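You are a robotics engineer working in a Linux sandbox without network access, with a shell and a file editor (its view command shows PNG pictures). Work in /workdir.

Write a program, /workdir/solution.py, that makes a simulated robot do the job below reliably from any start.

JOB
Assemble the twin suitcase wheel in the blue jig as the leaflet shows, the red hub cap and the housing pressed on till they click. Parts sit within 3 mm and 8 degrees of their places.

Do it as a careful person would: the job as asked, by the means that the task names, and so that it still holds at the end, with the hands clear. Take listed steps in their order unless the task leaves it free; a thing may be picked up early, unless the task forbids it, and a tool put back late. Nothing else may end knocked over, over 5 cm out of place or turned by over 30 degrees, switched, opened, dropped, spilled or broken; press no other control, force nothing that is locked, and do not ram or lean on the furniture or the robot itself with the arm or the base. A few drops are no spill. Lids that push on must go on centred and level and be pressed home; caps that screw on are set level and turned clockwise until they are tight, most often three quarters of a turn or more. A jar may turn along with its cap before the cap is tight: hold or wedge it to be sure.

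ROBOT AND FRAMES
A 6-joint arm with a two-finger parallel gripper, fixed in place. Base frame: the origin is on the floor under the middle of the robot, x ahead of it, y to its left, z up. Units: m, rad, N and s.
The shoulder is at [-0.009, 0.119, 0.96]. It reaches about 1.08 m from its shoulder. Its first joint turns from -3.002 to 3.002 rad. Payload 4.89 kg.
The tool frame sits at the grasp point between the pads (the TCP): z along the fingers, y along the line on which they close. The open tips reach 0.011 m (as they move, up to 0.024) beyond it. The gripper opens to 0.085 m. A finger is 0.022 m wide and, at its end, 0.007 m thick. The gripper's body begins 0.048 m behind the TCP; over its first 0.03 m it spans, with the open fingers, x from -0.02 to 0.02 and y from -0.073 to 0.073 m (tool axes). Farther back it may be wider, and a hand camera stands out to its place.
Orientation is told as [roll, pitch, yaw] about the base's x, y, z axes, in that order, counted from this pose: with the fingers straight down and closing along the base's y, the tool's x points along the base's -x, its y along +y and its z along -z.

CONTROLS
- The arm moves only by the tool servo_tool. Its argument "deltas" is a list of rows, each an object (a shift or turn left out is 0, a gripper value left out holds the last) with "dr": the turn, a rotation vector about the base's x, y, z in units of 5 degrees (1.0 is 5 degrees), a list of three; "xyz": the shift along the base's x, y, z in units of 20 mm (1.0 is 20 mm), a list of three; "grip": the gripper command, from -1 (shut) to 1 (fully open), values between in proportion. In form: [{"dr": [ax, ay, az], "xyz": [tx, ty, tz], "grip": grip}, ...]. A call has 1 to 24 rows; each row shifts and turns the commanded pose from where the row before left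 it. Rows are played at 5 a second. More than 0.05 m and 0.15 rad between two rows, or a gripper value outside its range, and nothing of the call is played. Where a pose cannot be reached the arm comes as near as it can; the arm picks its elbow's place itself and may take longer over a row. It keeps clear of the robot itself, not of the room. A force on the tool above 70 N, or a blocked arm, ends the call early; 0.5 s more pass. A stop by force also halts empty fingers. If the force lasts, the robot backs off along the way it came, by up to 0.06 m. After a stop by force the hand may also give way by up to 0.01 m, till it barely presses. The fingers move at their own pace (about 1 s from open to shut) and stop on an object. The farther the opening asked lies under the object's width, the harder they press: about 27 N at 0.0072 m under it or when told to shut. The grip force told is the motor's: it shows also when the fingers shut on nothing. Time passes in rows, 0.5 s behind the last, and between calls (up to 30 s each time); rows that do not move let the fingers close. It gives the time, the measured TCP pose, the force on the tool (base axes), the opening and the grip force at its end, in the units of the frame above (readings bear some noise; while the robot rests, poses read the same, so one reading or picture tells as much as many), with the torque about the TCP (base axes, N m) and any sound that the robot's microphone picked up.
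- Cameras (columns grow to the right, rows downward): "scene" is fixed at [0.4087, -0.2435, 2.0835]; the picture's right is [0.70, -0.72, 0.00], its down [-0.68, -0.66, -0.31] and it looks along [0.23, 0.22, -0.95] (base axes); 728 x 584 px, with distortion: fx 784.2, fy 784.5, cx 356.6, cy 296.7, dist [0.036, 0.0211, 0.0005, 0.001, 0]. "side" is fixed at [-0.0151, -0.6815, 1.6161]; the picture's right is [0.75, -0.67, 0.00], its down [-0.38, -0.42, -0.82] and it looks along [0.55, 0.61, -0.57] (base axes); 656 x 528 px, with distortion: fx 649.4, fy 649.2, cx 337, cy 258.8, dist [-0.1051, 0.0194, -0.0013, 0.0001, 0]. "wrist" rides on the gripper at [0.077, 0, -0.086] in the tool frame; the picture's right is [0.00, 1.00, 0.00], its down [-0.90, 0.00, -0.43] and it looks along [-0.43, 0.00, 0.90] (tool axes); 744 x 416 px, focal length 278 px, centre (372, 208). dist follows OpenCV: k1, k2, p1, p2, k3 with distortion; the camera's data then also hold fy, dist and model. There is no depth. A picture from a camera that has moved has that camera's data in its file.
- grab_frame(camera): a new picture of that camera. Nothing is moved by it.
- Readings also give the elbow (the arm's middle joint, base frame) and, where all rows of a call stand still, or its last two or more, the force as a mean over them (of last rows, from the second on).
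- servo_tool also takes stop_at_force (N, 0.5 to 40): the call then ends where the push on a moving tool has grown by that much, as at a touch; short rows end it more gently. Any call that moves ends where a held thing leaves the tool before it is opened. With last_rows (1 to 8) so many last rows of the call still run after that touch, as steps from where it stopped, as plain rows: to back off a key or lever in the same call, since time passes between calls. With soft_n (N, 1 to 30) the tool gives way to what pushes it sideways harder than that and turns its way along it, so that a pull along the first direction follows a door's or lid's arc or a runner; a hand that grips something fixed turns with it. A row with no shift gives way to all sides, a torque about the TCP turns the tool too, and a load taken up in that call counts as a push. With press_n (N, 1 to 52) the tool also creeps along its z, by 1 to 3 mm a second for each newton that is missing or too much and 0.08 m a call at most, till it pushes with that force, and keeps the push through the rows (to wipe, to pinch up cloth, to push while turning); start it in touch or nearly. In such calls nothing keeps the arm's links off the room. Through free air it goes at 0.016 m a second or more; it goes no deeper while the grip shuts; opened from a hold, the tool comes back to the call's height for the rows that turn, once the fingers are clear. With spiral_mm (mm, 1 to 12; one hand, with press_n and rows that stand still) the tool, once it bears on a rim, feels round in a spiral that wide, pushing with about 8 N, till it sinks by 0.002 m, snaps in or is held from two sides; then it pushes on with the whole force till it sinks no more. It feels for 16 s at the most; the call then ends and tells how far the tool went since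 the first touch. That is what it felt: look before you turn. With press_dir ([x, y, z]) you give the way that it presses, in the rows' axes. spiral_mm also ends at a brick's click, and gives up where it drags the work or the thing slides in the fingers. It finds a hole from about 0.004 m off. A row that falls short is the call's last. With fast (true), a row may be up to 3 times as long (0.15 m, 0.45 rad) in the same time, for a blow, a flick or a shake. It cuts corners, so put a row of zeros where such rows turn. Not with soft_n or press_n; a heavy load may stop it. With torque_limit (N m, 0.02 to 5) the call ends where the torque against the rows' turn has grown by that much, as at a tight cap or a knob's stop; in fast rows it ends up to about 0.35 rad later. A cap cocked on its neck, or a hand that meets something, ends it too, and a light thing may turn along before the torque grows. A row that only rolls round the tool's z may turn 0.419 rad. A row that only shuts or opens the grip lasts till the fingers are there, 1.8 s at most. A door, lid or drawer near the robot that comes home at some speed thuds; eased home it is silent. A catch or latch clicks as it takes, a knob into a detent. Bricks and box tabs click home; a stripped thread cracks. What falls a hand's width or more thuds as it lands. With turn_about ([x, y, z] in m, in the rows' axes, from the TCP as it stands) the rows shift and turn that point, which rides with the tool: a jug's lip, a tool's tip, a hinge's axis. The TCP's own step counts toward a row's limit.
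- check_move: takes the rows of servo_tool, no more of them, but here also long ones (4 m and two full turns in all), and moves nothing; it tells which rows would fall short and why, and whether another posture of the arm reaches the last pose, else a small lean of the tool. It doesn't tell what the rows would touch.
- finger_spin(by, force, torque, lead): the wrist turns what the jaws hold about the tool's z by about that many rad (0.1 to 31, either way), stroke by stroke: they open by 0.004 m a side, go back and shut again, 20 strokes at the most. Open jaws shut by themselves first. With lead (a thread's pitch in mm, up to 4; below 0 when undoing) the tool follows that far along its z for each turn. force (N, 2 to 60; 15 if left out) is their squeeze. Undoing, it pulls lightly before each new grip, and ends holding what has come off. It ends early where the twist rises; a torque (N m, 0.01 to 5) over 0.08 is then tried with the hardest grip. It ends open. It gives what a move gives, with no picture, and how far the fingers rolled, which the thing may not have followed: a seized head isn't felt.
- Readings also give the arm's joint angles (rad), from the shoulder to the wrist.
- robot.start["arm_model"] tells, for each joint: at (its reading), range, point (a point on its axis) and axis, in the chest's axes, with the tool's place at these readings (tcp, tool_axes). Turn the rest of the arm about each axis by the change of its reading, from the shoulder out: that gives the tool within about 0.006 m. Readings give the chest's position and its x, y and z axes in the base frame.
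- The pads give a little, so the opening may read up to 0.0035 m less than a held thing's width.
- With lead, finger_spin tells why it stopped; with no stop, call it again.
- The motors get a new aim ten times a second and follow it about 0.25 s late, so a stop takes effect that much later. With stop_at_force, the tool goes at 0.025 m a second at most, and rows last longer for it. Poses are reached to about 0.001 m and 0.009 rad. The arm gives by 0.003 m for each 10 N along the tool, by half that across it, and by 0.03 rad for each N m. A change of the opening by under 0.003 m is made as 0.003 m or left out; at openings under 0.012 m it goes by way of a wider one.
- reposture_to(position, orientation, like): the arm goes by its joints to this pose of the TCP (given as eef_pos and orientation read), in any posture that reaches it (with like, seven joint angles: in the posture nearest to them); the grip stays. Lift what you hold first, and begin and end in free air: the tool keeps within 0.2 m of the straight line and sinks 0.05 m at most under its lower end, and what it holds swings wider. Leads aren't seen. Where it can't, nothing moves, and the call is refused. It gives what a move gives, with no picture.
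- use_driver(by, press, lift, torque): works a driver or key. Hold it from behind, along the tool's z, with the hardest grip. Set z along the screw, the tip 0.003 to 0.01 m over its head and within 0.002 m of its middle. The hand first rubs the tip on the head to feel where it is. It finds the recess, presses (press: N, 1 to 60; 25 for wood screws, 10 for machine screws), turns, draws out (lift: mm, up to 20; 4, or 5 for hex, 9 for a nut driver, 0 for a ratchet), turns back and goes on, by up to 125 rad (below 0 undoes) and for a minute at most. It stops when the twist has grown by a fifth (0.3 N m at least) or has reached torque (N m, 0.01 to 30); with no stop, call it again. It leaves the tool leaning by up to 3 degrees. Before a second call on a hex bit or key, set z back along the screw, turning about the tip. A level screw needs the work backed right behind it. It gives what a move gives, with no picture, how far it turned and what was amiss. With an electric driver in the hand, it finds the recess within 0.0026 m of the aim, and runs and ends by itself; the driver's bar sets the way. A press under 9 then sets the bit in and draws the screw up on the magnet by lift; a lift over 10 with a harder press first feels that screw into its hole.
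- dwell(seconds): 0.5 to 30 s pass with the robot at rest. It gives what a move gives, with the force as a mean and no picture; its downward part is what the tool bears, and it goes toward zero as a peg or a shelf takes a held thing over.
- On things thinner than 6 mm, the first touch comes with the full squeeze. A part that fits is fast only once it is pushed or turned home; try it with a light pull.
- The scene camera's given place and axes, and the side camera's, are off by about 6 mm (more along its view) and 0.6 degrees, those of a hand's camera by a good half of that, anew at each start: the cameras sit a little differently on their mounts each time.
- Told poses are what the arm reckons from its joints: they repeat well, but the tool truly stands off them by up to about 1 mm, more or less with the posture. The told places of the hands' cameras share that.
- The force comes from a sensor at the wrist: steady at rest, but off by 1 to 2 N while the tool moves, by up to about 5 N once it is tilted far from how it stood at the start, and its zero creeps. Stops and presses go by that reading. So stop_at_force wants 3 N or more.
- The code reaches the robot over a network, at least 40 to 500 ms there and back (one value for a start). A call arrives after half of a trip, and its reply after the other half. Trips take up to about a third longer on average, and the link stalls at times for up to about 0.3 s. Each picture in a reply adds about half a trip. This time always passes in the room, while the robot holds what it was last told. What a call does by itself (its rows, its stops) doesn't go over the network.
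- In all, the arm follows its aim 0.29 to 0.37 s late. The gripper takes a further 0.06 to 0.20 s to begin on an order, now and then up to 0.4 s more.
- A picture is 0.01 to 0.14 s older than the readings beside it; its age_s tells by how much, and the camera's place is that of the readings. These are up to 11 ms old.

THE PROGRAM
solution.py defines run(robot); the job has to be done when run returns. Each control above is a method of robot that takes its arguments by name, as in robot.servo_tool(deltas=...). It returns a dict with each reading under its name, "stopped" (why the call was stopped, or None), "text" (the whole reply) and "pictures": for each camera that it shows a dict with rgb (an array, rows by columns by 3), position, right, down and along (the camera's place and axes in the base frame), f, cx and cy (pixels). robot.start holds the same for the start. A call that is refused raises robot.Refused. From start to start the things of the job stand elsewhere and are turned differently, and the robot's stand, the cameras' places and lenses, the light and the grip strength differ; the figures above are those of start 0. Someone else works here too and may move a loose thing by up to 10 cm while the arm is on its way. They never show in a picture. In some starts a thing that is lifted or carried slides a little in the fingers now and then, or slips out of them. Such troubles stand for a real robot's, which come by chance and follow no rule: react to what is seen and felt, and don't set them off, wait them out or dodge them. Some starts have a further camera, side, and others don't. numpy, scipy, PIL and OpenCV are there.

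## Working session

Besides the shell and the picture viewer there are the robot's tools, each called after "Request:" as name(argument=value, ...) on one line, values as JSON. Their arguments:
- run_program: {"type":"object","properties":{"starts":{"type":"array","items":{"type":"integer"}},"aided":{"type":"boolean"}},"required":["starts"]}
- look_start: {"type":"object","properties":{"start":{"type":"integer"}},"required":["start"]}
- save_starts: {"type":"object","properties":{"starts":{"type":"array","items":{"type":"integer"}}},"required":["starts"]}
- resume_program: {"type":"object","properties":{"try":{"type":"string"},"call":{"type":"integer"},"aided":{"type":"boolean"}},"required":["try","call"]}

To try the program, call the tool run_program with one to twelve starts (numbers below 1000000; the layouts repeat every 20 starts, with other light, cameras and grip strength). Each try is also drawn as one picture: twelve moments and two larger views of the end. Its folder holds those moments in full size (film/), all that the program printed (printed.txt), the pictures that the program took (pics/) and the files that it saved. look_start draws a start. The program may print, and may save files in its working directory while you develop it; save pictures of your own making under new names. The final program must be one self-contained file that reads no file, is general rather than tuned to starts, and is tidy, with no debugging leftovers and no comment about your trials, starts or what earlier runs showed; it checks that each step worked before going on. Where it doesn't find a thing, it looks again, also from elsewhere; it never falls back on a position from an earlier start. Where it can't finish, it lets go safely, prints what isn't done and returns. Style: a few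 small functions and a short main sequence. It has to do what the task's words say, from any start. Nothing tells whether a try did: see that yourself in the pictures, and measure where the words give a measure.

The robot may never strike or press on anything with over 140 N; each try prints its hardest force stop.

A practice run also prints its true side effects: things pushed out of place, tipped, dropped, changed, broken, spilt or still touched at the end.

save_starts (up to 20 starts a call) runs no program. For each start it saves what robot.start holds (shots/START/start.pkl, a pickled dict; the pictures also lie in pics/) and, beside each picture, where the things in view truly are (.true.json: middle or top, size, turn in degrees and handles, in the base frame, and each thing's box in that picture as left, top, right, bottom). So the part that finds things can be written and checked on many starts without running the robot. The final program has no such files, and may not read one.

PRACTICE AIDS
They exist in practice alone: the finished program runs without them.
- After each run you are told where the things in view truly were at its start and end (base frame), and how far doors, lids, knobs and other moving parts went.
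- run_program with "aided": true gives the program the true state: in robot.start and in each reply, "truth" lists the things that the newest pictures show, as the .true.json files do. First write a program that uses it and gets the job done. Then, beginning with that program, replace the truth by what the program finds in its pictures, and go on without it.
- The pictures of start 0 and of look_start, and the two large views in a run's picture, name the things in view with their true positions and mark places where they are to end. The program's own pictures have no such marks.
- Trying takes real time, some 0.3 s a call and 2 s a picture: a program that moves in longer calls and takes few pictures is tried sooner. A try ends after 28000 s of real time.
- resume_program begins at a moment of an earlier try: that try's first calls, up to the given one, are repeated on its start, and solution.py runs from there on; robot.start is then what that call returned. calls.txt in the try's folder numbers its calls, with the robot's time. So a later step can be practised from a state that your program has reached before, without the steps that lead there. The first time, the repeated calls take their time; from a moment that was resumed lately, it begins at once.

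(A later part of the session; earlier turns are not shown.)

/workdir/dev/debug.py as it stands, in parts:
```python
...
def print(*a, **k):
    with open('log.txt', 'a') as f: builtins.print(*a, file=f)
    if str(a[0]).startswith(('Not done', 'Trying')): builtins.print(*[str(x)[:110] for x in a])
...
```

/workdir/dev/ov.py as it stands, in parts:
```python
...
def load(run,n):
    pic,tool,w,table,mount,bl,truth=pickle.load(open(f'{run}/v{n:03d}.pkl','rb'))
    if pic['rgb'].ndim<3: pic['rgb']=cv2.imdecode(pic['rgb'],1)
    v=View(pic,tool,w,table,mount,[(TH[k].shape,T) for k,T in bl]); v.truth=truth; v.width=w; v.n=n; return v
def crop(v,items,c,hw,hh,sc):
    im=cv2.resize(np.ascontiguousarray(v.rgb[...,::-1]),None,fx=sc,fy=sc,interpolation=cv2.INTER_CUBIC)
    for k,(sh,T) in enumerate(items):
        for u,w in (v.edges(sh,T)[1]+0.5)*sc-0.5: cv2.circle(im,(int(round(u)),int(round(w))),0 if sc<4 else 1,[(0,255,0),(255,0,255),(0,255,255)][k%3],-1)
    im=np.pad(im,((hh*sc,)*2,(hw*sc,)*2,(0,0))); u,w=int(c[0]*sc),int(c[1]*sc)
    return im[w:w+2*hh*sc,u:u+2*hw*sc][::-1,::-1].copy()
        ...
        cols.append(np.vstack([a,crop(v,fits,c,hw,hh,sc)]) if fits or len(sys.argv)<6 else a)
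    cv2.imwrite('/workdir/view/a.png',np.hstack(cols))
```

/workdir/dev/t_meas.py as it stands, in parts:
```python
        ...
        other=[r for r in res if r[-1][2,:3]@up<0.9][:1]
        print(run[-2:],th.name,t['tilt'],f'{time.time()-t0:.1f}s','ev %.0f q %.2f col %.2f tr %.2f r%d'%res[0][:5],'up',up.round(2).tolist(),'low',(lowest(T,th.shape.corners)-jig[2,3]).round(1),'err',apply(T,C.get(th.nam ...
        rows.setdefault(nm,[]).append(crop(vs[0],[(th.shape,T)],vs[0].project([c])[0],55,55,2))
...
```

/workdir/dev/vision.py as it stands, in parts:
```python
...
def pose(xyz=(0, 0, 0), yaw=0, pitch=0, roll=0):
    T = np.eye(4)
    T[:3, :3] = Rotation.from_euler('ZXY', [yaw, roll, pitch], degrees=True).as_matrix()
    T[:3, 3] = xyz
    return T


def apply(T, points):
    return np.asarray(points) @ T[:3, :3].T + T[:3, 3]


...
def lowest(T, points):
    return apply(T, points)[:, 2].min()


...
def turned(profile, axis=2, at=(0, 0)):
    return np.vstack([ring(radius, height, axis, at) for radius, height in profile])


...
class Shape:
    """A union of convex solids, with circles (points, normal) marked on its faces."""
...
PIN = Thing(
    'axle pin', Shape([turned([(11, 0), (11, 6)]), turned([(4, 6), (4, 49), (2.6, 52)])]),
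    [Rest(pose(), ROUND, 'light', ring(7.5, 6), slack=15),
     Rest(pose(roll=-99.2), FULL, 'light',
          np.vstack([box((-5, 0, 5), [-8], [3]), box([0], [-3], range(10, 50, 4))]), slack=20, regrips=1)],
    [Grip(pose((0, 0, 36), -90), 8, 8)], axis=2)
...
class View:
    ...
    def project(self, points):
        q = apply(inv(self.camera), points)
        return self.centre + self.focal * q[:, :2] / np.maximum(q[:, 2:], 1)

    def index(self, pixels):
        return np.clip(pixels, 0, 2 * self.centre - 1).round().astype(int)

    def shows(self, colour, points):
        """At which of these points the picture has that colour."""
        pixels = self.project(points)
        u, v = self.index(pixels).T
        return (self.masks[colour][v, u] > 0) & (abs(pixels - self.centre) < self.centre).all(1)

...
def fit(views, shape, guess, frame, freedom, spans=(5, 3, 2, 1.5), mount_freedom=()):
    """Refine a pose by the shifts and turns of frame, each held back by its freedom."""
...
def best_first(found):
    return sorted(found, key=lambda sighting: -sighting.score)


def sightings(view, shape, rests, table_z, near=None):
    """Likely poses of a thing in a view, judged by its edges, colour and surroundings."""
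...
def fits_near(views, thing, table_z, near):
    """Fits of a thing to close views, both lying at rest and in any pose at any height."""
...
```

Request:
run_program(starts=[110,111,112,113,114,115], aided=true)

```text
start 110: the program ran to its end; ended at 261 s after 146 calls; force stops 0; side effects: none; picture: runs/017_start110/film.png
truly, at the start (base frame, m): axle pin middle [0.732, 0.082, 0.766], turned 47.0 degrees; suitcase wheel middle [0.871, -0.04, 0.746], turned 157.0 degrees; suitcase wheel middle [0.824, 0.075, 0.746], turned 79.0 degrees; wheel fork middle [0.865, -0.277, 0.768], turned -13.0 degrees; thrust bearing middle [0.787, -0.253, 0.763], turned -13.0 degrees; hub cap middle [0.694, -0.146, 0.746], turned -121.0 degrees; wheel housing middle [0.661, -0.232, 0.76], turned 20.0 degrees; fork rest middle [0.826, -0.262, 0.751], turned -103.0 degrees
truly, at the end (base frame, m): axle pin middle [0.791, 0.028, 0.748], turned 102.0 degrees; suitcase wheel middle [0.871, -0.04, 0.746], turned 157.0 degrees; suitcase wheel middle [0.822, 0.073, 0.746], turned 79.0 degrees; wheel fork middle [0.865, -0.277, 0.768], turned -13.0 degrees; thrust bearing middle [0.787, -0.253, 0.763], turned -13.0 degrees; hub cap middle [0.694, -0.146, 0.746], turned -121.0 degrees; wheel housing middle [0.661, -0.232, 0.76], turned 20.0 degrees; fork rest middle [0.826, -0.262, 0.751], turned -103.0 degrees; leaflet middle [1.075, -0.126, 0.873], turned -90.0 degrees; packet of rings middle [0.765, 0.4, 0.75], turned 4.0 degrees; roll of webbing middle [0.64, 0.405, 0.75], turned -90.0 degrees

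start 111: the program ran to its end; ended at 275 s after 145 calls; force stops 0; side effects: none; picture: runs/017_start111/film.png
truly, at the start (base frame, m): axle pin middle [0.841, 0.014, 0.766], turned 133.0 degrees; suitcase wheel middle [0.616, -0.137, 0.746], turned 173.0 degrees; suitcase wheel middle [0.616, 0.071, 0.746], turned 37.0 degrees; wheel fork middle [0.818, -0.221, 0.768], turned -21.0 degrees; thrust bearing middle [0.744, -0.187, 0.763], turned -21.0 degrees; hub cap middle [0.559, -0.27, 0.746], turned -126.0 degrees; wheel housing middle [0.527, -0.103, 0.76], turned -1.0 degrees; roll of webbing middle [0.59, 0.455, 0.75], turned -90.0 degrees; packet of rings middle [0.715, 0.45, 0.75], turned 4.0 degrees
truly, at the end (base frame, m): axle pin middle [0.691, 0.021, 0.76], turned 64.0 degrees; suitcase wheel middle [0.616, -0.137, 0.746], turned 173.0 degrees; suitcase wheel middle [0.616, 0.071, 0.746], turned 37.0 degrees; wheel fork middle [0.818, -0.221, 0.768], turned -21.0 degrees; thrust bearing middle [0.744, -0.187, 0.763], turned -21.0 degrees; hub cap middle [0.559, -0.27, 0.746], turned -126.0 degrees; wheel housing middle [0.527, -0.103, 0.76], turned -1.0 degrees; fork rest middle [0.781, -0.201, 0.751], turned -111.0 degrees; leaflet middle [1.044, -0.041, 0.873], turned -95.0 degrees

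start 112: the program ran to its end; ended at 255 s after 145 calls; force stops 0; side effects: none; picture: runs/017_start112/film.png
truly, at the start (base frame, m): axle pin middle [0.829, 0.112, 0.766], turned -100.0 degrees; suitcase wheel middle [0.863, -0.094, 0.746], turned -8.0 degrees; suitcase wheel middle [0.83, 0.233, 0.746], turned 72.0 degrees; wheel fork middle [0.887, -0.214, 0.768], turned -2.0 degrees; thrust bearing middle [0.806, -0.205, 0.763], turned -2.0 degrees; hub cap middle [0.748, 0.297, 0.746], turned -150.0 degrees; wheel housing middle [0.704, -0.098, 0.76], turned -28.0 degrees; fork rest middle [0.846, -0.207, 0.751], turned -92.0 degrees
truly, at the end (base frame, m): axle pin middle [0.69, 0.077, 0.748], turned -105.0 degrees; suitcase wheel middle [0.863, -0.094, 0.746], turned -8.0 degrees; suitcase wheel middle [0.83, 0.233, 0.746], turned 72.0 degrees; wheel fork middle [0.887, -0.214, 0.768], turned -2.0 degrees; thrust bearing middle [0.806, -0.205, 0.763], turned -2.0 degrees; hub cap middle [0.748, 0.297, 0.746], turned -150.0 degrees; wheel housing middle [0.704, -0.098, 0.76], turned -28.0 degrees; fork rest middle [0.846, -0.207, 0.751], turned -92.0 degrees; leaflet middle [1.085, 0.032, 0.873], turned -89.0 degrees; packet of rings middle [0.765, 0.45, 0.75], turned 4.0 degrees; roll of webbing middle [0.64, 0.455, 0.75], turned -90.0 degrees
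truly, parts that move: stapler arm turns from 0 (shut) to 9 (open) degrees: -0 at the start, -0 to -0 on the way, -0 at the end; white card box inner wall turns from 90 (shut) to 0 (open) degrees: -0 at the start, -0 to -0 on the way, -0 at the end

start 113: the program ran to its end; ended at 232 s after 144 calls; force stops 0; side effects: none; picture: runs/017_start113/film.png
truly, at the start (base frame, m): axle pin middle [0.823, 0.184, 0.766], turned -114.0 degrees; suitcase wheel middle [0.572, 0.117, 0.746], turned 102.0 degrees; suitcase wheel middle [0.795, 0.016, 0.746], turned 138.0 degrees; wheel fork middle [0.764, -0.123, 0.768], turned -3.0 degrees; thrust bearing middle [0.683, -0.114, 0.763], turned -3.0 degrees; hub cap middle [0.61, 0.032, 0.746], turned 30.0 degrees; wheel housing middle [0.542, 0.009, 0.76], turned -5.0 degrees; fork rest middle [0.723, -0.116, 0.751], turned -93.0 degrees
truly, at the end (base frame, m): axle pin middle [0.773, 0.048, 0.748], turned -14.0 degrees; suitcase wheel middle [0.572, 0.117, 0.746], turned 102.0 degrees; suitcase wheel middle [0.796, 0.015, 0.746], turned 139.0 degrees; wheel fork middle [0.764, -0.123, 0.768], turned -3.0 degrees; thrust bearing middle [0.683, -0.114, 0.763], turned -3.0 degrees; hub cap middle [0.61, 0.032, 0.746], turned 30.0 degrees; wheel housing middle [0.542, 0.009, 0.76], turned -5.0 degrees; fork rest middle [0.723, -0.116, 0.751], turned -93.0 degrees; leaflet middle [1.003, -0.053, 0.873], turned -106.0 degrees
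truly, parts that move: stapler arm turns from 0 (shut) to 9 (open) degrees: -0 at the start, -0 to -0 on the way, -0 at the end

start 114: the program ran to its end; ended at 291 s after 144 calls; force stops 0; side effects: none; picture: runs/017_start114/film.png
truly, at the start (base frame, m): axle pin middle [0.553, 0.347, 0.766], turned 32.0 degrees; suitcase wheel middle [0.595, 0.003, 0.746], turned 84.0 degrees; suitcase wheel middle [0.715, 0.326, 0.746], turned 26.0 degrees; wheel fork middle [0.699, -0.136, 0.768], turned -5.0 degrees; thrust bearing middle [0.618, -0.124, 0.763], turned -5.0 degrees; hub cap middle [0.489, -0.179, 0.746], turned -154.0 degrees; wheel housing middle [0.482, -0.009, 0.76], turned 10.0 degrees; roll of webbing middle [0.54, 0.555, 0.75], turned -90.0 degrees
truly, at the end (base frame, m): axle pin middle [0.61, 0.179, 0.748], turned -96.0 degrees; suitcase wheel middle [0.595, 0.003, 0.746], turned 84.0 degrees; suitcase wheel middle [0.715, 0.326, 0.746], turned 26.0 degrees; wheel fork middle [0.699, -0.136, 0.768], turned -5.0 degrees; thrust bearing middle [0.618, -0.124, 0.763], turned -5.0 degrees; hub cap middle [0.489, -0.179, 0.746], turned -154.0 degrees; wheel housing middle [0.482, -0.009, 0.76], turned 10.0 degrees; leaflet middle [0.918, 0.093, 0.873], turned -103.0 degrees; fork rest middle [0.658, -0.127, 0.751], turned -95.0 degrees; packet of rings middle [0.665, 0.55, 0.75], turned 4.0 degrees; roll of webbing middle [0.54, 0.555, 0.75], turned -90.0 degrees
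truly, parts that move: white card box inner wall turns from 90 (shut) to 0 (open) degrees: -0 at the start, -0 to -0 on the way, -0 at the end; white card box wall top turns from 90 (shut) to 0 (open) degrees: -0 at the start, -0 to -0 on the way, -0 at the end; white card box left front ear turns from 90 (shut) to 0 (open) degrees: -0 at the start, -0 to -0 on the way, -0 at the end; white card box front wall turns from 90 (shut) to 0 (open) degrees: -0 at the start, -0 to -0 on the way, -0 at the end; white card box right front ear turns from 90 (shut) to 0 (open) degrees: -0 at the start, -0 to -0 on the way, -0 at the end

start 115: the program ran to its end; ended at 231 s after 145 calls; force stops 0; side effects: none; picture: runs/017_start115/film.png
truly, at the start (base frame, m): axle pin middle [0.549, -0.165, 0.766], turned -21.0 degrees; suitcase wheel middle [0.637, 0.03, 0.746], turned 87.0 degrees; suitcase wheel middle [0.573, 0.112, 0.746], turned 166.0 degrees; wheel fork middle [0.816, -0.22, 0.768], turned 14.0 degrees; thrust bearing middle [0.736, -0.235, 0.763], turned 14.0 degrees; hub cap middle [0.819, 0.099, 0.746], turned -48.0 degrees; wheel housing middle [0.588, -0.23, 0.76], turned 10.0 degrees
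truly, at the end (base frame, m): axle pin middle [0.628, -0.179, 0.748], turned 151.0 degrees; suitcase wheel middle [0.637, 0.03, 0.746], turned 87.0 degrees; suitcase wheel middle [0.573, 0.112, 0.746], turned 166.0 degrees; wheel fork middle [0.816, -0.22, 0.768], turned 14.0 degrees; thrust bearing middle [0.736, -0.235, 0.763], turned 14.0 degrees; hub cap middle [0.819, 0.099, 0.746], turned -48.0 degrees; wheel housing middle [0.588, -0.23, 0.76], turned 10.0 degrees; fork rest middle [0.775, -0.225, 0.751], turned -76.0 degrees; leaflet middle [0.995, -0.129, 0.873], turned -84.0 degrees
truly, parts that move: stapler arm turns from 0 (shut) to 9 (open) degrees: -0 at the start, -0 to -0 on the way, -0 at the end
```

```bash
cd /workdir && cat > dev/t_pin.py <<'EOF'
import sys,time; sys.path.insert(0,'dev')
from ov import *
np.set_printoptions(precision=1,suppress=True,linewidth=200)
rows=[]
for run in sorted(glob.glob('runs/017_*')):
    jig,out=pickle.load(open(run+'/pins.pkl','rb'))
    for t,ov,cl in out:
        c=np.array(t['centre'])*1000; vs=[load(run,n) for n in cl[:2]]; t0=time.time()
        for v in vs: v.blockers=v.blockers[:2]
        res=[]
        for rest,trust,f in fits_near(vs,PIN,jig[2,3],c):
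            col=np.mean([v.shows(rest.colour,apply(f.pose,rest.spots)) for v in vs])
            res.append((trust*f.evidence*col**.5,f.quality,col,trust,[r is rest for r in PIN.rests].index(True),f.pose))
        res.sort(key=lambda r:-r[0])
        ovs=[load(run,n) for n in ov]
        for v in ovs: v.blockers=v.blockers[:2]
        ss=best_first([s for v in ovs for s in sightings(v,PIN.shape,PIN.rests,jig[2,3])]); uniq=[]
        for s in ss:
            if all(norm(s.place-o.place)>30 for o in uniq): uniq.append(s)
        rank=[('%.2f'%s.score)+('*' if norm((s.place-c)[:2])<25 else '') for s in uniq[:6]]
        if res:
            T=res[0][-1]
            print(run[-3:],t['tilt'],t['yaw'],'ev %.0f q %.2f col %.2f tr %.2f r%d'%res[0][:5],'axis',T[:3,2].round(2).tolist(),'low',(lowest(T,PIN.shape.corners)-jig[2,3]).round(1),'err',apply(T,(0,0,26))-c,*rank)
        else: print(run[-3:],t['tilt'],'none',*rank)
        rows.append(np.vstack([crop(v,[(PIN.shape,T)] if res and k else [],v.project([c])[0],50,42,2) for k in (0,1) for v in vs[:1]]))
rows+=[0*rows[0]]*(-len(rows)%9)
cv2.imwrite('view/a.png',np.vstack([np.hstack(rows[i:i+9]) for i in range(0,len(rows),9)]))
EOF
python dev/t_pin.py
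```

```text
110 99 111.0 ev 96 q 0.65 col 1.00 tr 1.25 r1 axis [-0.99, -0.05, -0.16] low -0.7 err [ 0.   0.3 -0.2] 0.79* 0.70 0.69 0.50 0.49 0.48
110 99 107.0 ev 44 q 0.58 col 1.00 tr 1.00 r1 axis [-0.97, 0.03, -0.24] low -5.0 err [ 0.9 -0.5 -2.8] 0.73* 0.70 0.69 0.50 0.48 0.43
110 99 102.0 ev 43 q 0.56 col 1.00 tr 1.00 r1 axis [-0.99, 0.0, -0.15] low -2.0 err [ 0.1 -0.8 -1.3] 0.73* 0.70 0.70 0.56 0.53 0.49
111 111 38.0 ev 11 q 0.68 col 0.54 tr 1.25 r1 axis [0.95, 0.26, -0.16] low -0.0 err [ 35.8 -10.8 -13.6] 0.69* 0.63 0.60 0.53 0.47 0.45
111 116 64.0 ev 8 q 0.50 col 0.28 tr 1.00 r0 axis [0.28, -0.18, 0.94] low -8.1 err [ 6.4 -2.4  0.9] 0.65 0.60 0.55 0.45 0.45 0.44
111 116 64.0 ev 7 q 0.48 col 0.31 tr 1.00 r0 axis [0.23, -0.17, 0.96] low -6.1 err [ 5.9 -2.   2.7] 0.61 0.54 0.52 0.48 0.47 0.44
112 112 -168.0 ev 33 q 0.55 col 0.85 tr 1.00 r1 axis [-0.39, 0.75, -0.54] low -9.5 err [ 1.8 -4.6 -5.2] 0.72* 0.67 0.60 0.56 0.55 0.52
112 99 59.0 ev 18 q 0.47 col 1.00 tr 1.00 r1 axis [0.75, -0.63, -0.2] low -2.4 err [ 1.  -0.3 -0.7] 0.75* 0.68 0.63 0.60 0.60 0.56
112 99 -105.0 ev 33 q 0.54 col 1.00 tr 1.00 r1 axis [0.99, 0.03, -0.14] low -2.9 err [ 0.6 -0.7 -1.6] 0.73* 0.66 0.62 0.58 0.58 0.55
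113 112 -120.0 ev 37 q 0.59 col 0.73 tr 1.00 r1 axis [0.58, -0.77, -0.28] low 5.1 err [ 1.2 -0.3  2.8] 0.63 0.62 0.59* 0.55 0.54 0.49
113 105 -152.0 ev 76 q 0.68 col 1.00 tr 1.00 r1 axis [0.43, -0.87, -0.24] low 4.8 err [-0.2 -0.  -0.2] 0.65 0.62 0.57 0.55 0.50 0.49
113 99 -14.0 ev 81 q 0.67 col 1.00 tr 1.00 r1 axis [-0.17, -0.97, -0.17] low -1.5 err [-0.2  0.2 -1.1] 0.63 0.63 0.53 0.52 0.50 0.46
114 99 69.0 ev 36 q 0.53 col 1.00 tr 1.25 r1 axis [0.87, -0.47, -0.16] low -0.8 err [-0.6  1.1 -0.4] 0.73* 0.69 0.59 0.57 0.51 0.49
114 99 -68.0 ev 20 q 0.48 col 1.00 tr 1.00 r1 axis [0.92, -0.37, -0.15] low -2.3 err [-0.2 -0.2 -1.7] 0.80* 0.67 0.58 0.57 0.54 0.51
114 99 -96.0 ev 30 q 0.53 col 1.00 tr 1.00 r1 axis [0.98, -0.14, -0.15] low -2.5 err [-0.1  0.2 -1.8] 0.68* 0.68 0.60 0.57 0.55 0.48
115 112 -72.0 ev 33 q 0.54 col 1.00 tr 1.00 r1 axis [-0.81, -0.44, -0.4] low -1.0 err [-0.1 -0.2  0.2] 0.67 0.65 0.58 0.57 0.52 0.48
115 112 -7.0 ev 43 q 0.57 col 1.00 tr 1.00 r1 axis [-0.54, -0.75, -0.39] low -1.0 err [ 0.2 -0.6  0. ] 0.74* 0.73 0.65 0.57 0.49 0.48
115 99 151.0 ev 28 q 0.49 col 1.00 tr 1.25 r1 axis [0.52, 0.84, -0.16] low -0.2 err [-0.4 -0.3  0.8] 0.68 0.64 0.64 0.58 0.49 0.49
```

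View /workdir/view/a.png

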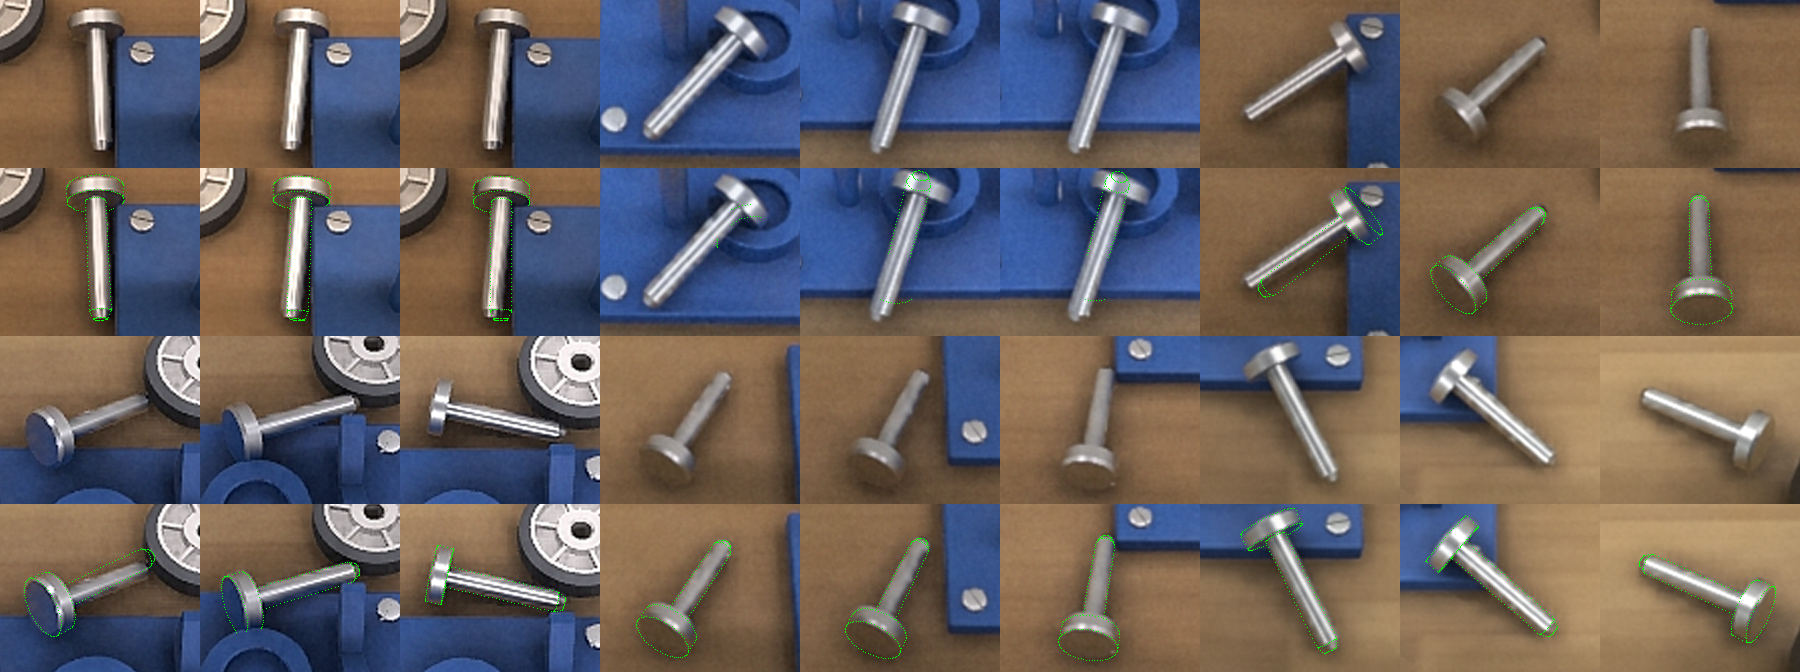

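```bash
cd /workdir && grep -n "lay_down" runs/015_start103/log.txt | grep " do " | sed 's/  */ /g' | cut -c1-150; grep "find_jig" runs/015_start103/log.txt | tail -1; cat > solution.py <<'EOF'
def run(robot):
    for cam in ('scene', 'side', 'wrist'):
        try: robot.grab_frame(camera=cam)
        except robot.Refused as e: print(e)
    print(robot.start['text'])
EOF
```

```text
68: do #108 lay_down {'stop_at_force': 4} t=190.2 p=[552.3 154.4 768.3] a=[69.9 14.9 -0.4] F=[-0.4, -0.5, -0.5] w=8.0 ['stopped in row 12: FS']
216: do #347 lay_down {'stop_at_force': 4} t=664.6 p=[605.1 260.1 764. ] a=[-90.2 -0.4 0. ] F=[-0.3, -0.5, 0.4] w=49.2 ['stopped in row 12: FS']
317: do #504 lay_down {'stop_at_force': 4} t=1011.8 p=[684.6 201.1 780.9] a=[69.9 69.1 -5. ] F=[-1.6, -1.0, -0.8] w=8.8 ['stopped in row 12: FS']
340: do #529 lay_down {'stop_at_force': 4} t=1064.4 p=[658.2 187.2 775.7] a=[70.2 -5.2 15. ] F=[0.3, -0.3, 2.8] w=32.0 
397: do #607 lay_down {'stop_at_force': 4} t=1206.2 p=[686.6 267.4 763.9] a=[-70.2 70. 0.3] F=[0.4, 0.2, 1.5] w=20.4 ['stopped in row 12: FS']
419: do #632 lay_down {'stop_at_force': 4} t=1259.5 p=[688.4 263. 764.4] a=[-70.2 69.6 -0. ] F=[0.6, 0.1, 0.6] w=22.0 ['stopped in row 11: FS']
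443: do #659 lay_down {'stop_at_force': 4} t=1309.7 p=[687.2 267. 762.5] a=[-70.2 69.9 -0.2] F=[0.1, 0.3, 3.6] w=21.6 ['stopped in row 12: FS']
465: do #683 lay_down {'stop_at_force': 4} t=1357.8 p=[679.8 286.2 767.2] a=[70. 0.1 0. ] F=[0.3, -0.2, 0.3] w=22.0 ['stopped in row 11: FS']
543: do #800 lay_down {'stop_at_force': 4} t=1567.3 p=[ 563.1 -142.6 786.3] a=[70.5 67.7 0.2] F=[-1.9, -0.9, -1.7] w=34.0 ['stopped in row 3: FS']
566: do #826 lay_down {'stop_at_force': 4} t=1619.5 p=[ 563.8 -143.3 785.3] a=[70.2 67.8 0.2] F=[-1.7, -0.5, -1.8] w=34.4 ['stopped in row 3: FS']
589: do #852 lay_down {'stop_at_force': 4} t=1672.4 p=[ 563.4 -142.3 784.8] a=[70.4 67.7 -0. ] F=[-1.5, -0.2, -1.7] w=34.4 ['stopped in row 3: FS']
612: do #878 lay_down {'stop_at_force': 4} t=1725.7 p=[ 561.7 -143.8 767.6] a=[69.7 69.5 -0. ] F=[-2.5, -0.5, -1.1] w=33.2 ['stopped in row 12: FS']
636: do #904 lay_down {'stop_at_force': 4} t=1774.9 p=[556.7 -83.8 776. ] a=[69.9 -0.2 0. ] F=[0.2, -0.3, 0.6] w=33.2 ['stopped in row 11: FS']
695: do #992 lay_down {'stop_at_force': 4} t=1942.7 p=[586.5 53.6 764.8] a=[70.1 69.9 0.2] F=[-1.7, -0.5, -1.4] w=58.0 ['stopped in row 11: FS']
717: do #1016 lay_down {'stop_at_force': 4} t=1993.4 p=[602.1 53.3 774.6] a=[69.7 -0. 0.1] F=[0.1, 0.3, 0.3] w=45.2 ['stopped in row 11: FS']
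FIT find_jig v10 jig q=0.80 moved=[-1.9 -0.6  0.5][ 0.   0.  -0.1] c=[719.7  60.5 740.5] ypr=[-0.  0.  0.] 
```

Request:
resume_program(try="015_start103", call=800)

```text
start 103: the program ran to its end; ended at 1569 s after 3 calls; force stops 0; side effects: sw race is still touched; picture: runs/018_start103/film.png
truly, at the start (base frame, m): axle pin middle [0.495, 0.05, 0.766], turned 99.0 degrees; suitcase wheel middle [0.599, 0.246, 0.746], turned 8.0 degrees; suitcase wheel middle [0.8, 0.266, 0.746], turned -143.0 degrees; wheel fork middle [0.799, -0.132, 0.768], turned 14.0 degrees; thrust bearing middle [0.719, -0.148, 0.763], turned 14.0 degrees; hub cap middle [0.819, 0.0, 0.746], turned 30.0 degrees; wheel housing middle [0.573, -0.009, 0.76], turned 12.0 degrees; fork rest middle [0.757, -0.138, 0.751], turned -76.0 degrees
truly, at the end (base frame, m): axle pin middle [0.554, 0.158, 0.748], turned 166.0 degrees; suitcase wheel middle [0.605, 0.26, 0.746], turned -68.0 degrees; suitcase wheel middle [0.782, 0.074, 0.752], turned -26.0 degrees; wheel fork middle [0.654, 0.175, 0.755], turned 162.0 degrees; thrust bearing middle [0.556, -0.164, 0.777], turned 157.0 degrees; hub cap middle [0.68, 0.286, 0.746], turned -46.0 degrees; wheel housing middle [0.574, -0.008, 0.76], turned 12.0 degrees; fork rest middle [0.758, -0.138, 0.751], turned -76.0 degrees; leaflet middle [0.988, 0.009, 0.873], turned -92.0 degrees
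truly, parts that move: stapler arm turns from 0 (shut) to 9 (open) degrees: -0 at the start, -0 to -0 on the way, -0 at the end; white card box inner wall turns from 90 (shut) to 0 (open) degrees: -0 at the start, -0 to -0 on the way, -0 at the end; white card box wall top turns from 90 (shut) to 0 (open) degrees: -0 at the start, -0 to -0 on the way, -0 at the end; white card box right front ear turns from 90 (shut) to 0 (open) degrees: -0 at the start, -0 to -0 on the way, -0 at the end; white card box front wall turns from 90 (shut) to 0 (open) degrees: -0 at the start, -0 to -0 on the way, -0 at the end; white card box left front ear turns from 90 (shut) to 0 (open) degrees: -0 at the start, -0 to -0 on the way, -0 at the end; white card box right side turns from 90 (shut) to 0 (open) degrees: 0 at the start, 0 to 0 on the way, 0 at the end; white card box left side turns from 90 (shut) to 0 (open) degrees: 0 at the start, 0 to 0 on the way, 0 at the end
time_s: 1567.3
eef_pos: [0.5632, -0.1427, 0.7861]
orientation: [0.009, 1.182, 1.237]
ft_force: [-1.9, -0.9, -1.7]
ft_torque: [-0.08, -0.04, 0.16]
gripper_width: 0.034
grasp_force: 32.5
joint angles: [-0.115, 0.754, 0.0, 1.887, 2.135, 2.693, -1.025]
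elbow: [0.3501, -0.026, 1.2701]
joints allow a turn about the tool's z of: [4.014, -1.92]
chest position: [-0.0001, 0.0002, 0.9601]
chest axes: [[1.0, 0.0, 0.0], [0.0, 1.0, 0.0], [0.0, 0.0, 1.0]]
stopped in row 3: the force on the tool changed by as much as was asked; the commanded pose now lies on the row's line, as far along as the tool got
```

```bash
cd /workdir && ls runs/018_start103/pics; python -c "
import cv2,glob,numpy as np
fs=sorted(glob.glob('runs/018_start103/pics/*.png'))
ims=[cv2.imread(f) for f in fs if 'wrist' not in f][-2:]
cv2.imwrite('view/a.png',np.hstack([cv2.resize(i,(int(i.shape[1]*700/i.shape[0]),700)) for i in ims]))"; sed -n 536,543p runs/015_start103/log.txt | sed 's/  */ /g' | cut -c1-150;  sed -n 606,612p runs/015_start103/log.txt | sed 's/  */ /g' | cut -c1-150
```

```text
867_scene.json
867_scene.png
868_side.json
868_side.png
869_wrist.json
869_wrist.png
 do #793 pick {'stop_at_force': 6} t=1552.1 p=[709.1 -60.4 767.7] a=[ -0.2 -20.3 0.1] F=[-0.4, 0.1, 1.4] w=47.2 
 do #794 pick {'grip': 0} t=1553.9 p=[709. -60.4 767.9] a=[ -0.2 -20.3 0.1] F=[-0.6, 0.4, 1.6] w=34.0 
 mv #795 lift t=1555.8 p=[708.8 -60.5 783.1] a=[ -0.2 -20.3 0.1] F=[-0.3, 0.4, -0.1] w=34.0 
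 mv #796 lift t=1557.9 p=[709.4 -60.6 860. ] a=[ -0.2 -20.3 0.1] F=[-0.1, 0.3, 0.3] w=34.0 
 mv #797 lay_down t=1561.9 p=[ 562.5 -143. 860. ] a=[70.1 26.1 0.2] F=[0.0, 0.2, -1.7] w=34.0 
 mv #798 lay_down t=1564.0 p=[ 561.9 -143.1 859.3] a=[69.8 69.9 -0. ] F=[-2.0, -0.1, -2.7] w=34.0 
 mv #799 lay_down t=1565.9 p=[ 562.7 -142.8 787.5] a=[70.2 68.3 0.1] F=[-2.7, -1.4, 5.9] w=34.0 
 do #800 lay_down {'stop_at_force': 4} t=1567.3 p=[ 563.1 -142.6 786.3] a=[70.5 67.7 0.2] F=[-1.9, -0.9, -1.7] w=34.0 ['stopped in row 3: FS']
 mv #872 lift t=1709.2 p=[ 553. -175.1 782.7] a=[-90. -20. -0.2] F=[-0.2, 0.2, -1.2] w=33.2 
 mv #873 lift t=1711.3 p=[ 553.3 -174.8 859. ] a=[-90. -20. -0.2] F=[-0.3, 0.1, -1.5] w=33.2 
 mv #874 lay_down t=1717.0 p=[ 560.7 -146.3 859.9] a=[57.5 22.6 0.1] F=[0.1, -0.6, -1.0] w=33.2 
 mv #875 lay_down t=1718.3 p=[ 561.5 -144.2 859.2] a=[69.9 26.2 0.3] F=[0.0, -0.2, -1.2] w=33.2 
 mv #876 lay_down t=1720.6 p=[ 561.9 -143.8 859.1] a=[69.8 70.1 -0.1] F=[-1.8, -0.3, -1.7] w=33.2 
 mv #877 lay_down t=1722.5 p=[ 562.1 -143.9 785.1] a=[69.8 70.1 -0.1] F=[-2.2, -0.1, -1.5] w=33.2 
 do #878 lay_down {'stop_at_force': 4} t=1725.7 p=[ 561.7 -143.8 767.6] a=[69.7 69.5 -0. ] F=[-2.5, -0.5, -1.1] w=33.2 ['stopped in row 12: FS']
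```

View /workdir/view/a.png

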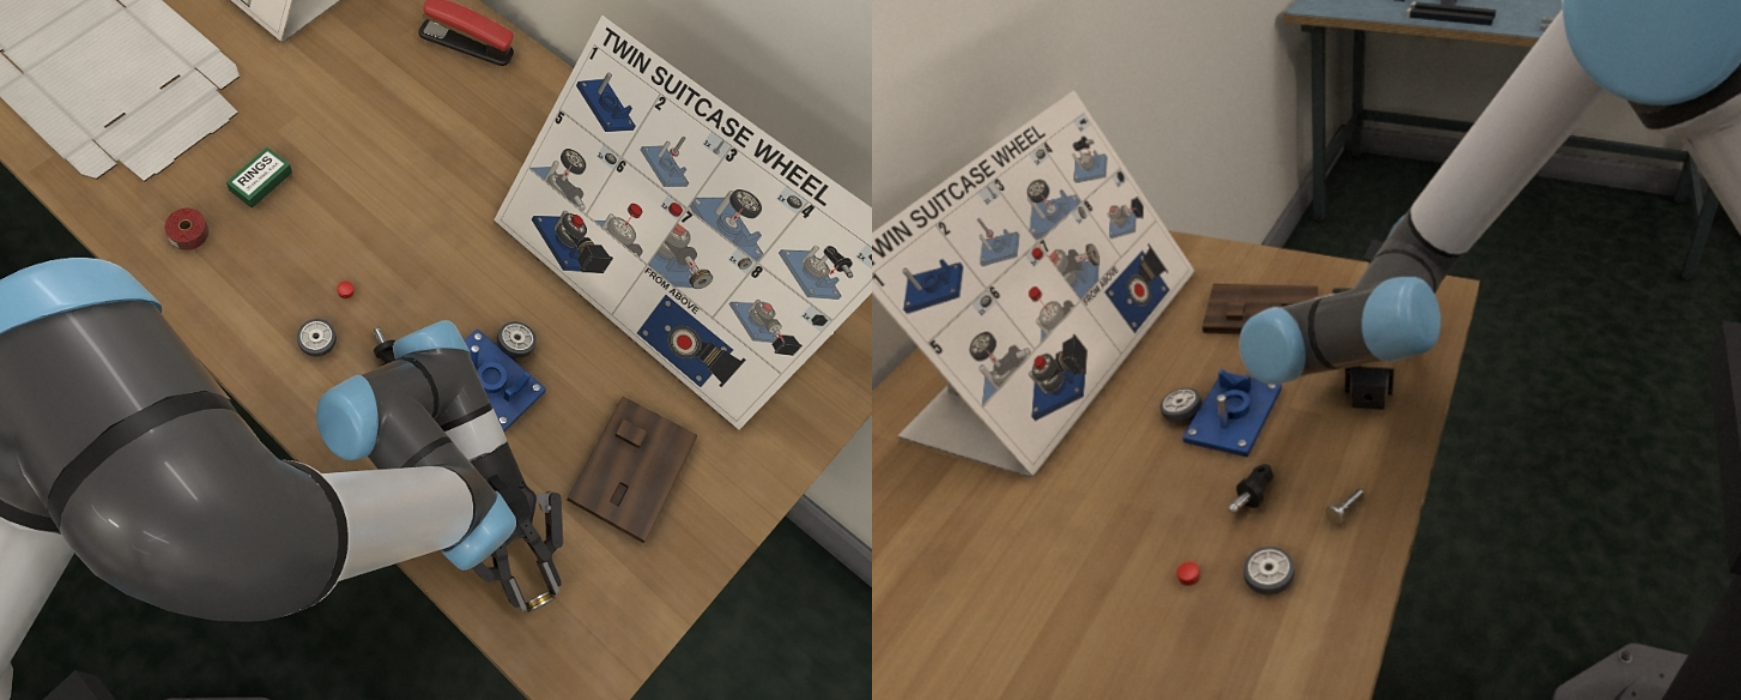

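```bash
cd /workdir && cp dev/vision.py dev/vision_v3.py && cp dev/robot.py dev/robot_v3.py && cat > dev/t_pinr.py <<'EOF'
import sys,time; sys.path.insert(0,'dev')
from ov import *
np.set_printoptions(precision=2,suppress=True,linewidth=200)
cases={'lying':[], 'standing':[], 'in_hand':[], 'is_on':[]}
for run in sorted(glob.glob('runs/017_*')):
    jig,out=pickle.load(open(run+'/pins.pkl','rb'))
    for t,ov,cl in out:
        if t['tilt']!=99: continue
        c=np.array(t['centre'])*1000; vs=[load(run,n) for n in cl]
        for v in vs: v.blockers=v.blockers[:2]
        T=max(fits_near(vs,PIN,jig[2,3],c),key=lambda r:r[1]*r[2].evidence)[2].pose
        cases['lying'].append((vs,T,c))
for run in sorted(glob.glob('runs/016_*')+glob.glob('runs/014_*')):
    fs=[f for f in pickle.load(open(run+'/fits.pkl','rb')) if f[2]=='axle pin']
    m=[f for f in fs if f[0]=='measure'][:2]; cases['standing'].append(([load(run,f[1]) for f in m],m[0][3],None))
    for f in [f for f in fs if f[0]=='in_hand'][0:4:2]: cases['in_hand'].append(([load(run,f[1])],f[3],None))
    f=[f for f in fs if f[0]=='is_on' and f[4]>0.6][0]; cases['is_on'].append(([load(run,f[1])],f[3],None))
for R,r,L,hh in ((11,4,52,6),(11,3.7,52,6),(11,3.4,52,6),(10.7,3.7,51.5,6),(10.7,3.4,51.5,6),(10.4,3.4,51.5,6),(10.7,3.2,51.5,6),(10.7,3.5,51.5,5.5)):
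    sh=Shape([turned([(R,0.2),(R,hh)]),turned([(r,hh),(r,L-3),(r-1.2,L)])]); s=''
    for k,cs in cases.items():
        fs=[fit(vs,sh,T,T@pose((0,0,20)),(3,3,3,5,5,0) if k=='lying' else (2,2,2,0,0,0),(5,3,2,1.5)) for vs,T,c in cs]
        q=np.array([f.quality for f in fs]); s+=f' | {k} {q.mean():.2f} min {q.min():.2f} dz {np.mean([apply(f.pose,(0,0,26))[2]-(c[2] if c is not None else apply(T,(0,0,26))[2]) for f,(vs,T,c) in zip(fs,cs)]):.1f}'
    print(R,r,L,hh,s)
EOF
python dev/t_pinr.py
```

```text
11 4 52 6  | lying 0.56 min 0.43 dz -1.1 | standing 0.83 min 0.74 dz -0.2 | in_hand 0.84 min 0.72 dz -0.5 | is_on 0.86 min 0.81 dz -0.1
11 3.7 52 6  | lying 0.60 min 0.47 dz -0.7 | standing 0.84 min 0.72 dz -0.3 | in_hand 0.83 min 0.69 dz -0.3 | is_on 0.88 min 0.83 dz 0.2
11 3.4 52 6  | lying 0.61 min 0.48 dz -0.3 | standing 0.72 min 0.56 dz -0.3 | in_hand 0.69 min 0.52 dz -0.9 | is_on 0.80 min 0.73 dz 0.5
10.7 3.7 51.5 6  | lying 0.60 min 0.52 dz -0.6 | standing 0.74 min 0.59 dz 0.2 | in_hand 0.82 min 0.63 dz 1.5 | is_on 0.88 min 0.84 dz 2.1
10.7 3.4 51.5 6  | lying 0.61 min 0.51 dz -0.2 | standing 0.63 min 0.47 dz 0.3 | in_hand 0.71 min 0.59 dz 0.9 | is_on 0.81 min 0.75 dz 2.2
10.4 3.4 51.5 6  | lying 0.60 min 0.50 dz -0.1 | standing 0.50 min 0.43 dz 0.7 | in_hand 0.68 min 0.55 dz 1.8 | is_on 0.72 min 0.66 dz 2.7
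10.7 3.2 51.5 6  | lying 0.60 min 0.47 dz 0.2 | standing 0.51 min 0.42 dz 1.0 | in_hand 0.65 min 0.53 dz 0.4 | is_on 0.68 min 0.62 dz 1.9
10.7 3.5 51.5 5.5  | lying 0.66 min 0.51 dz -0.3 | standing 0.65 min 0.52 dz 0.4 | in_hand 0.75 min 0.61 dz 0.8 | is_on 0.83 min 0.75 dz 1.7
```

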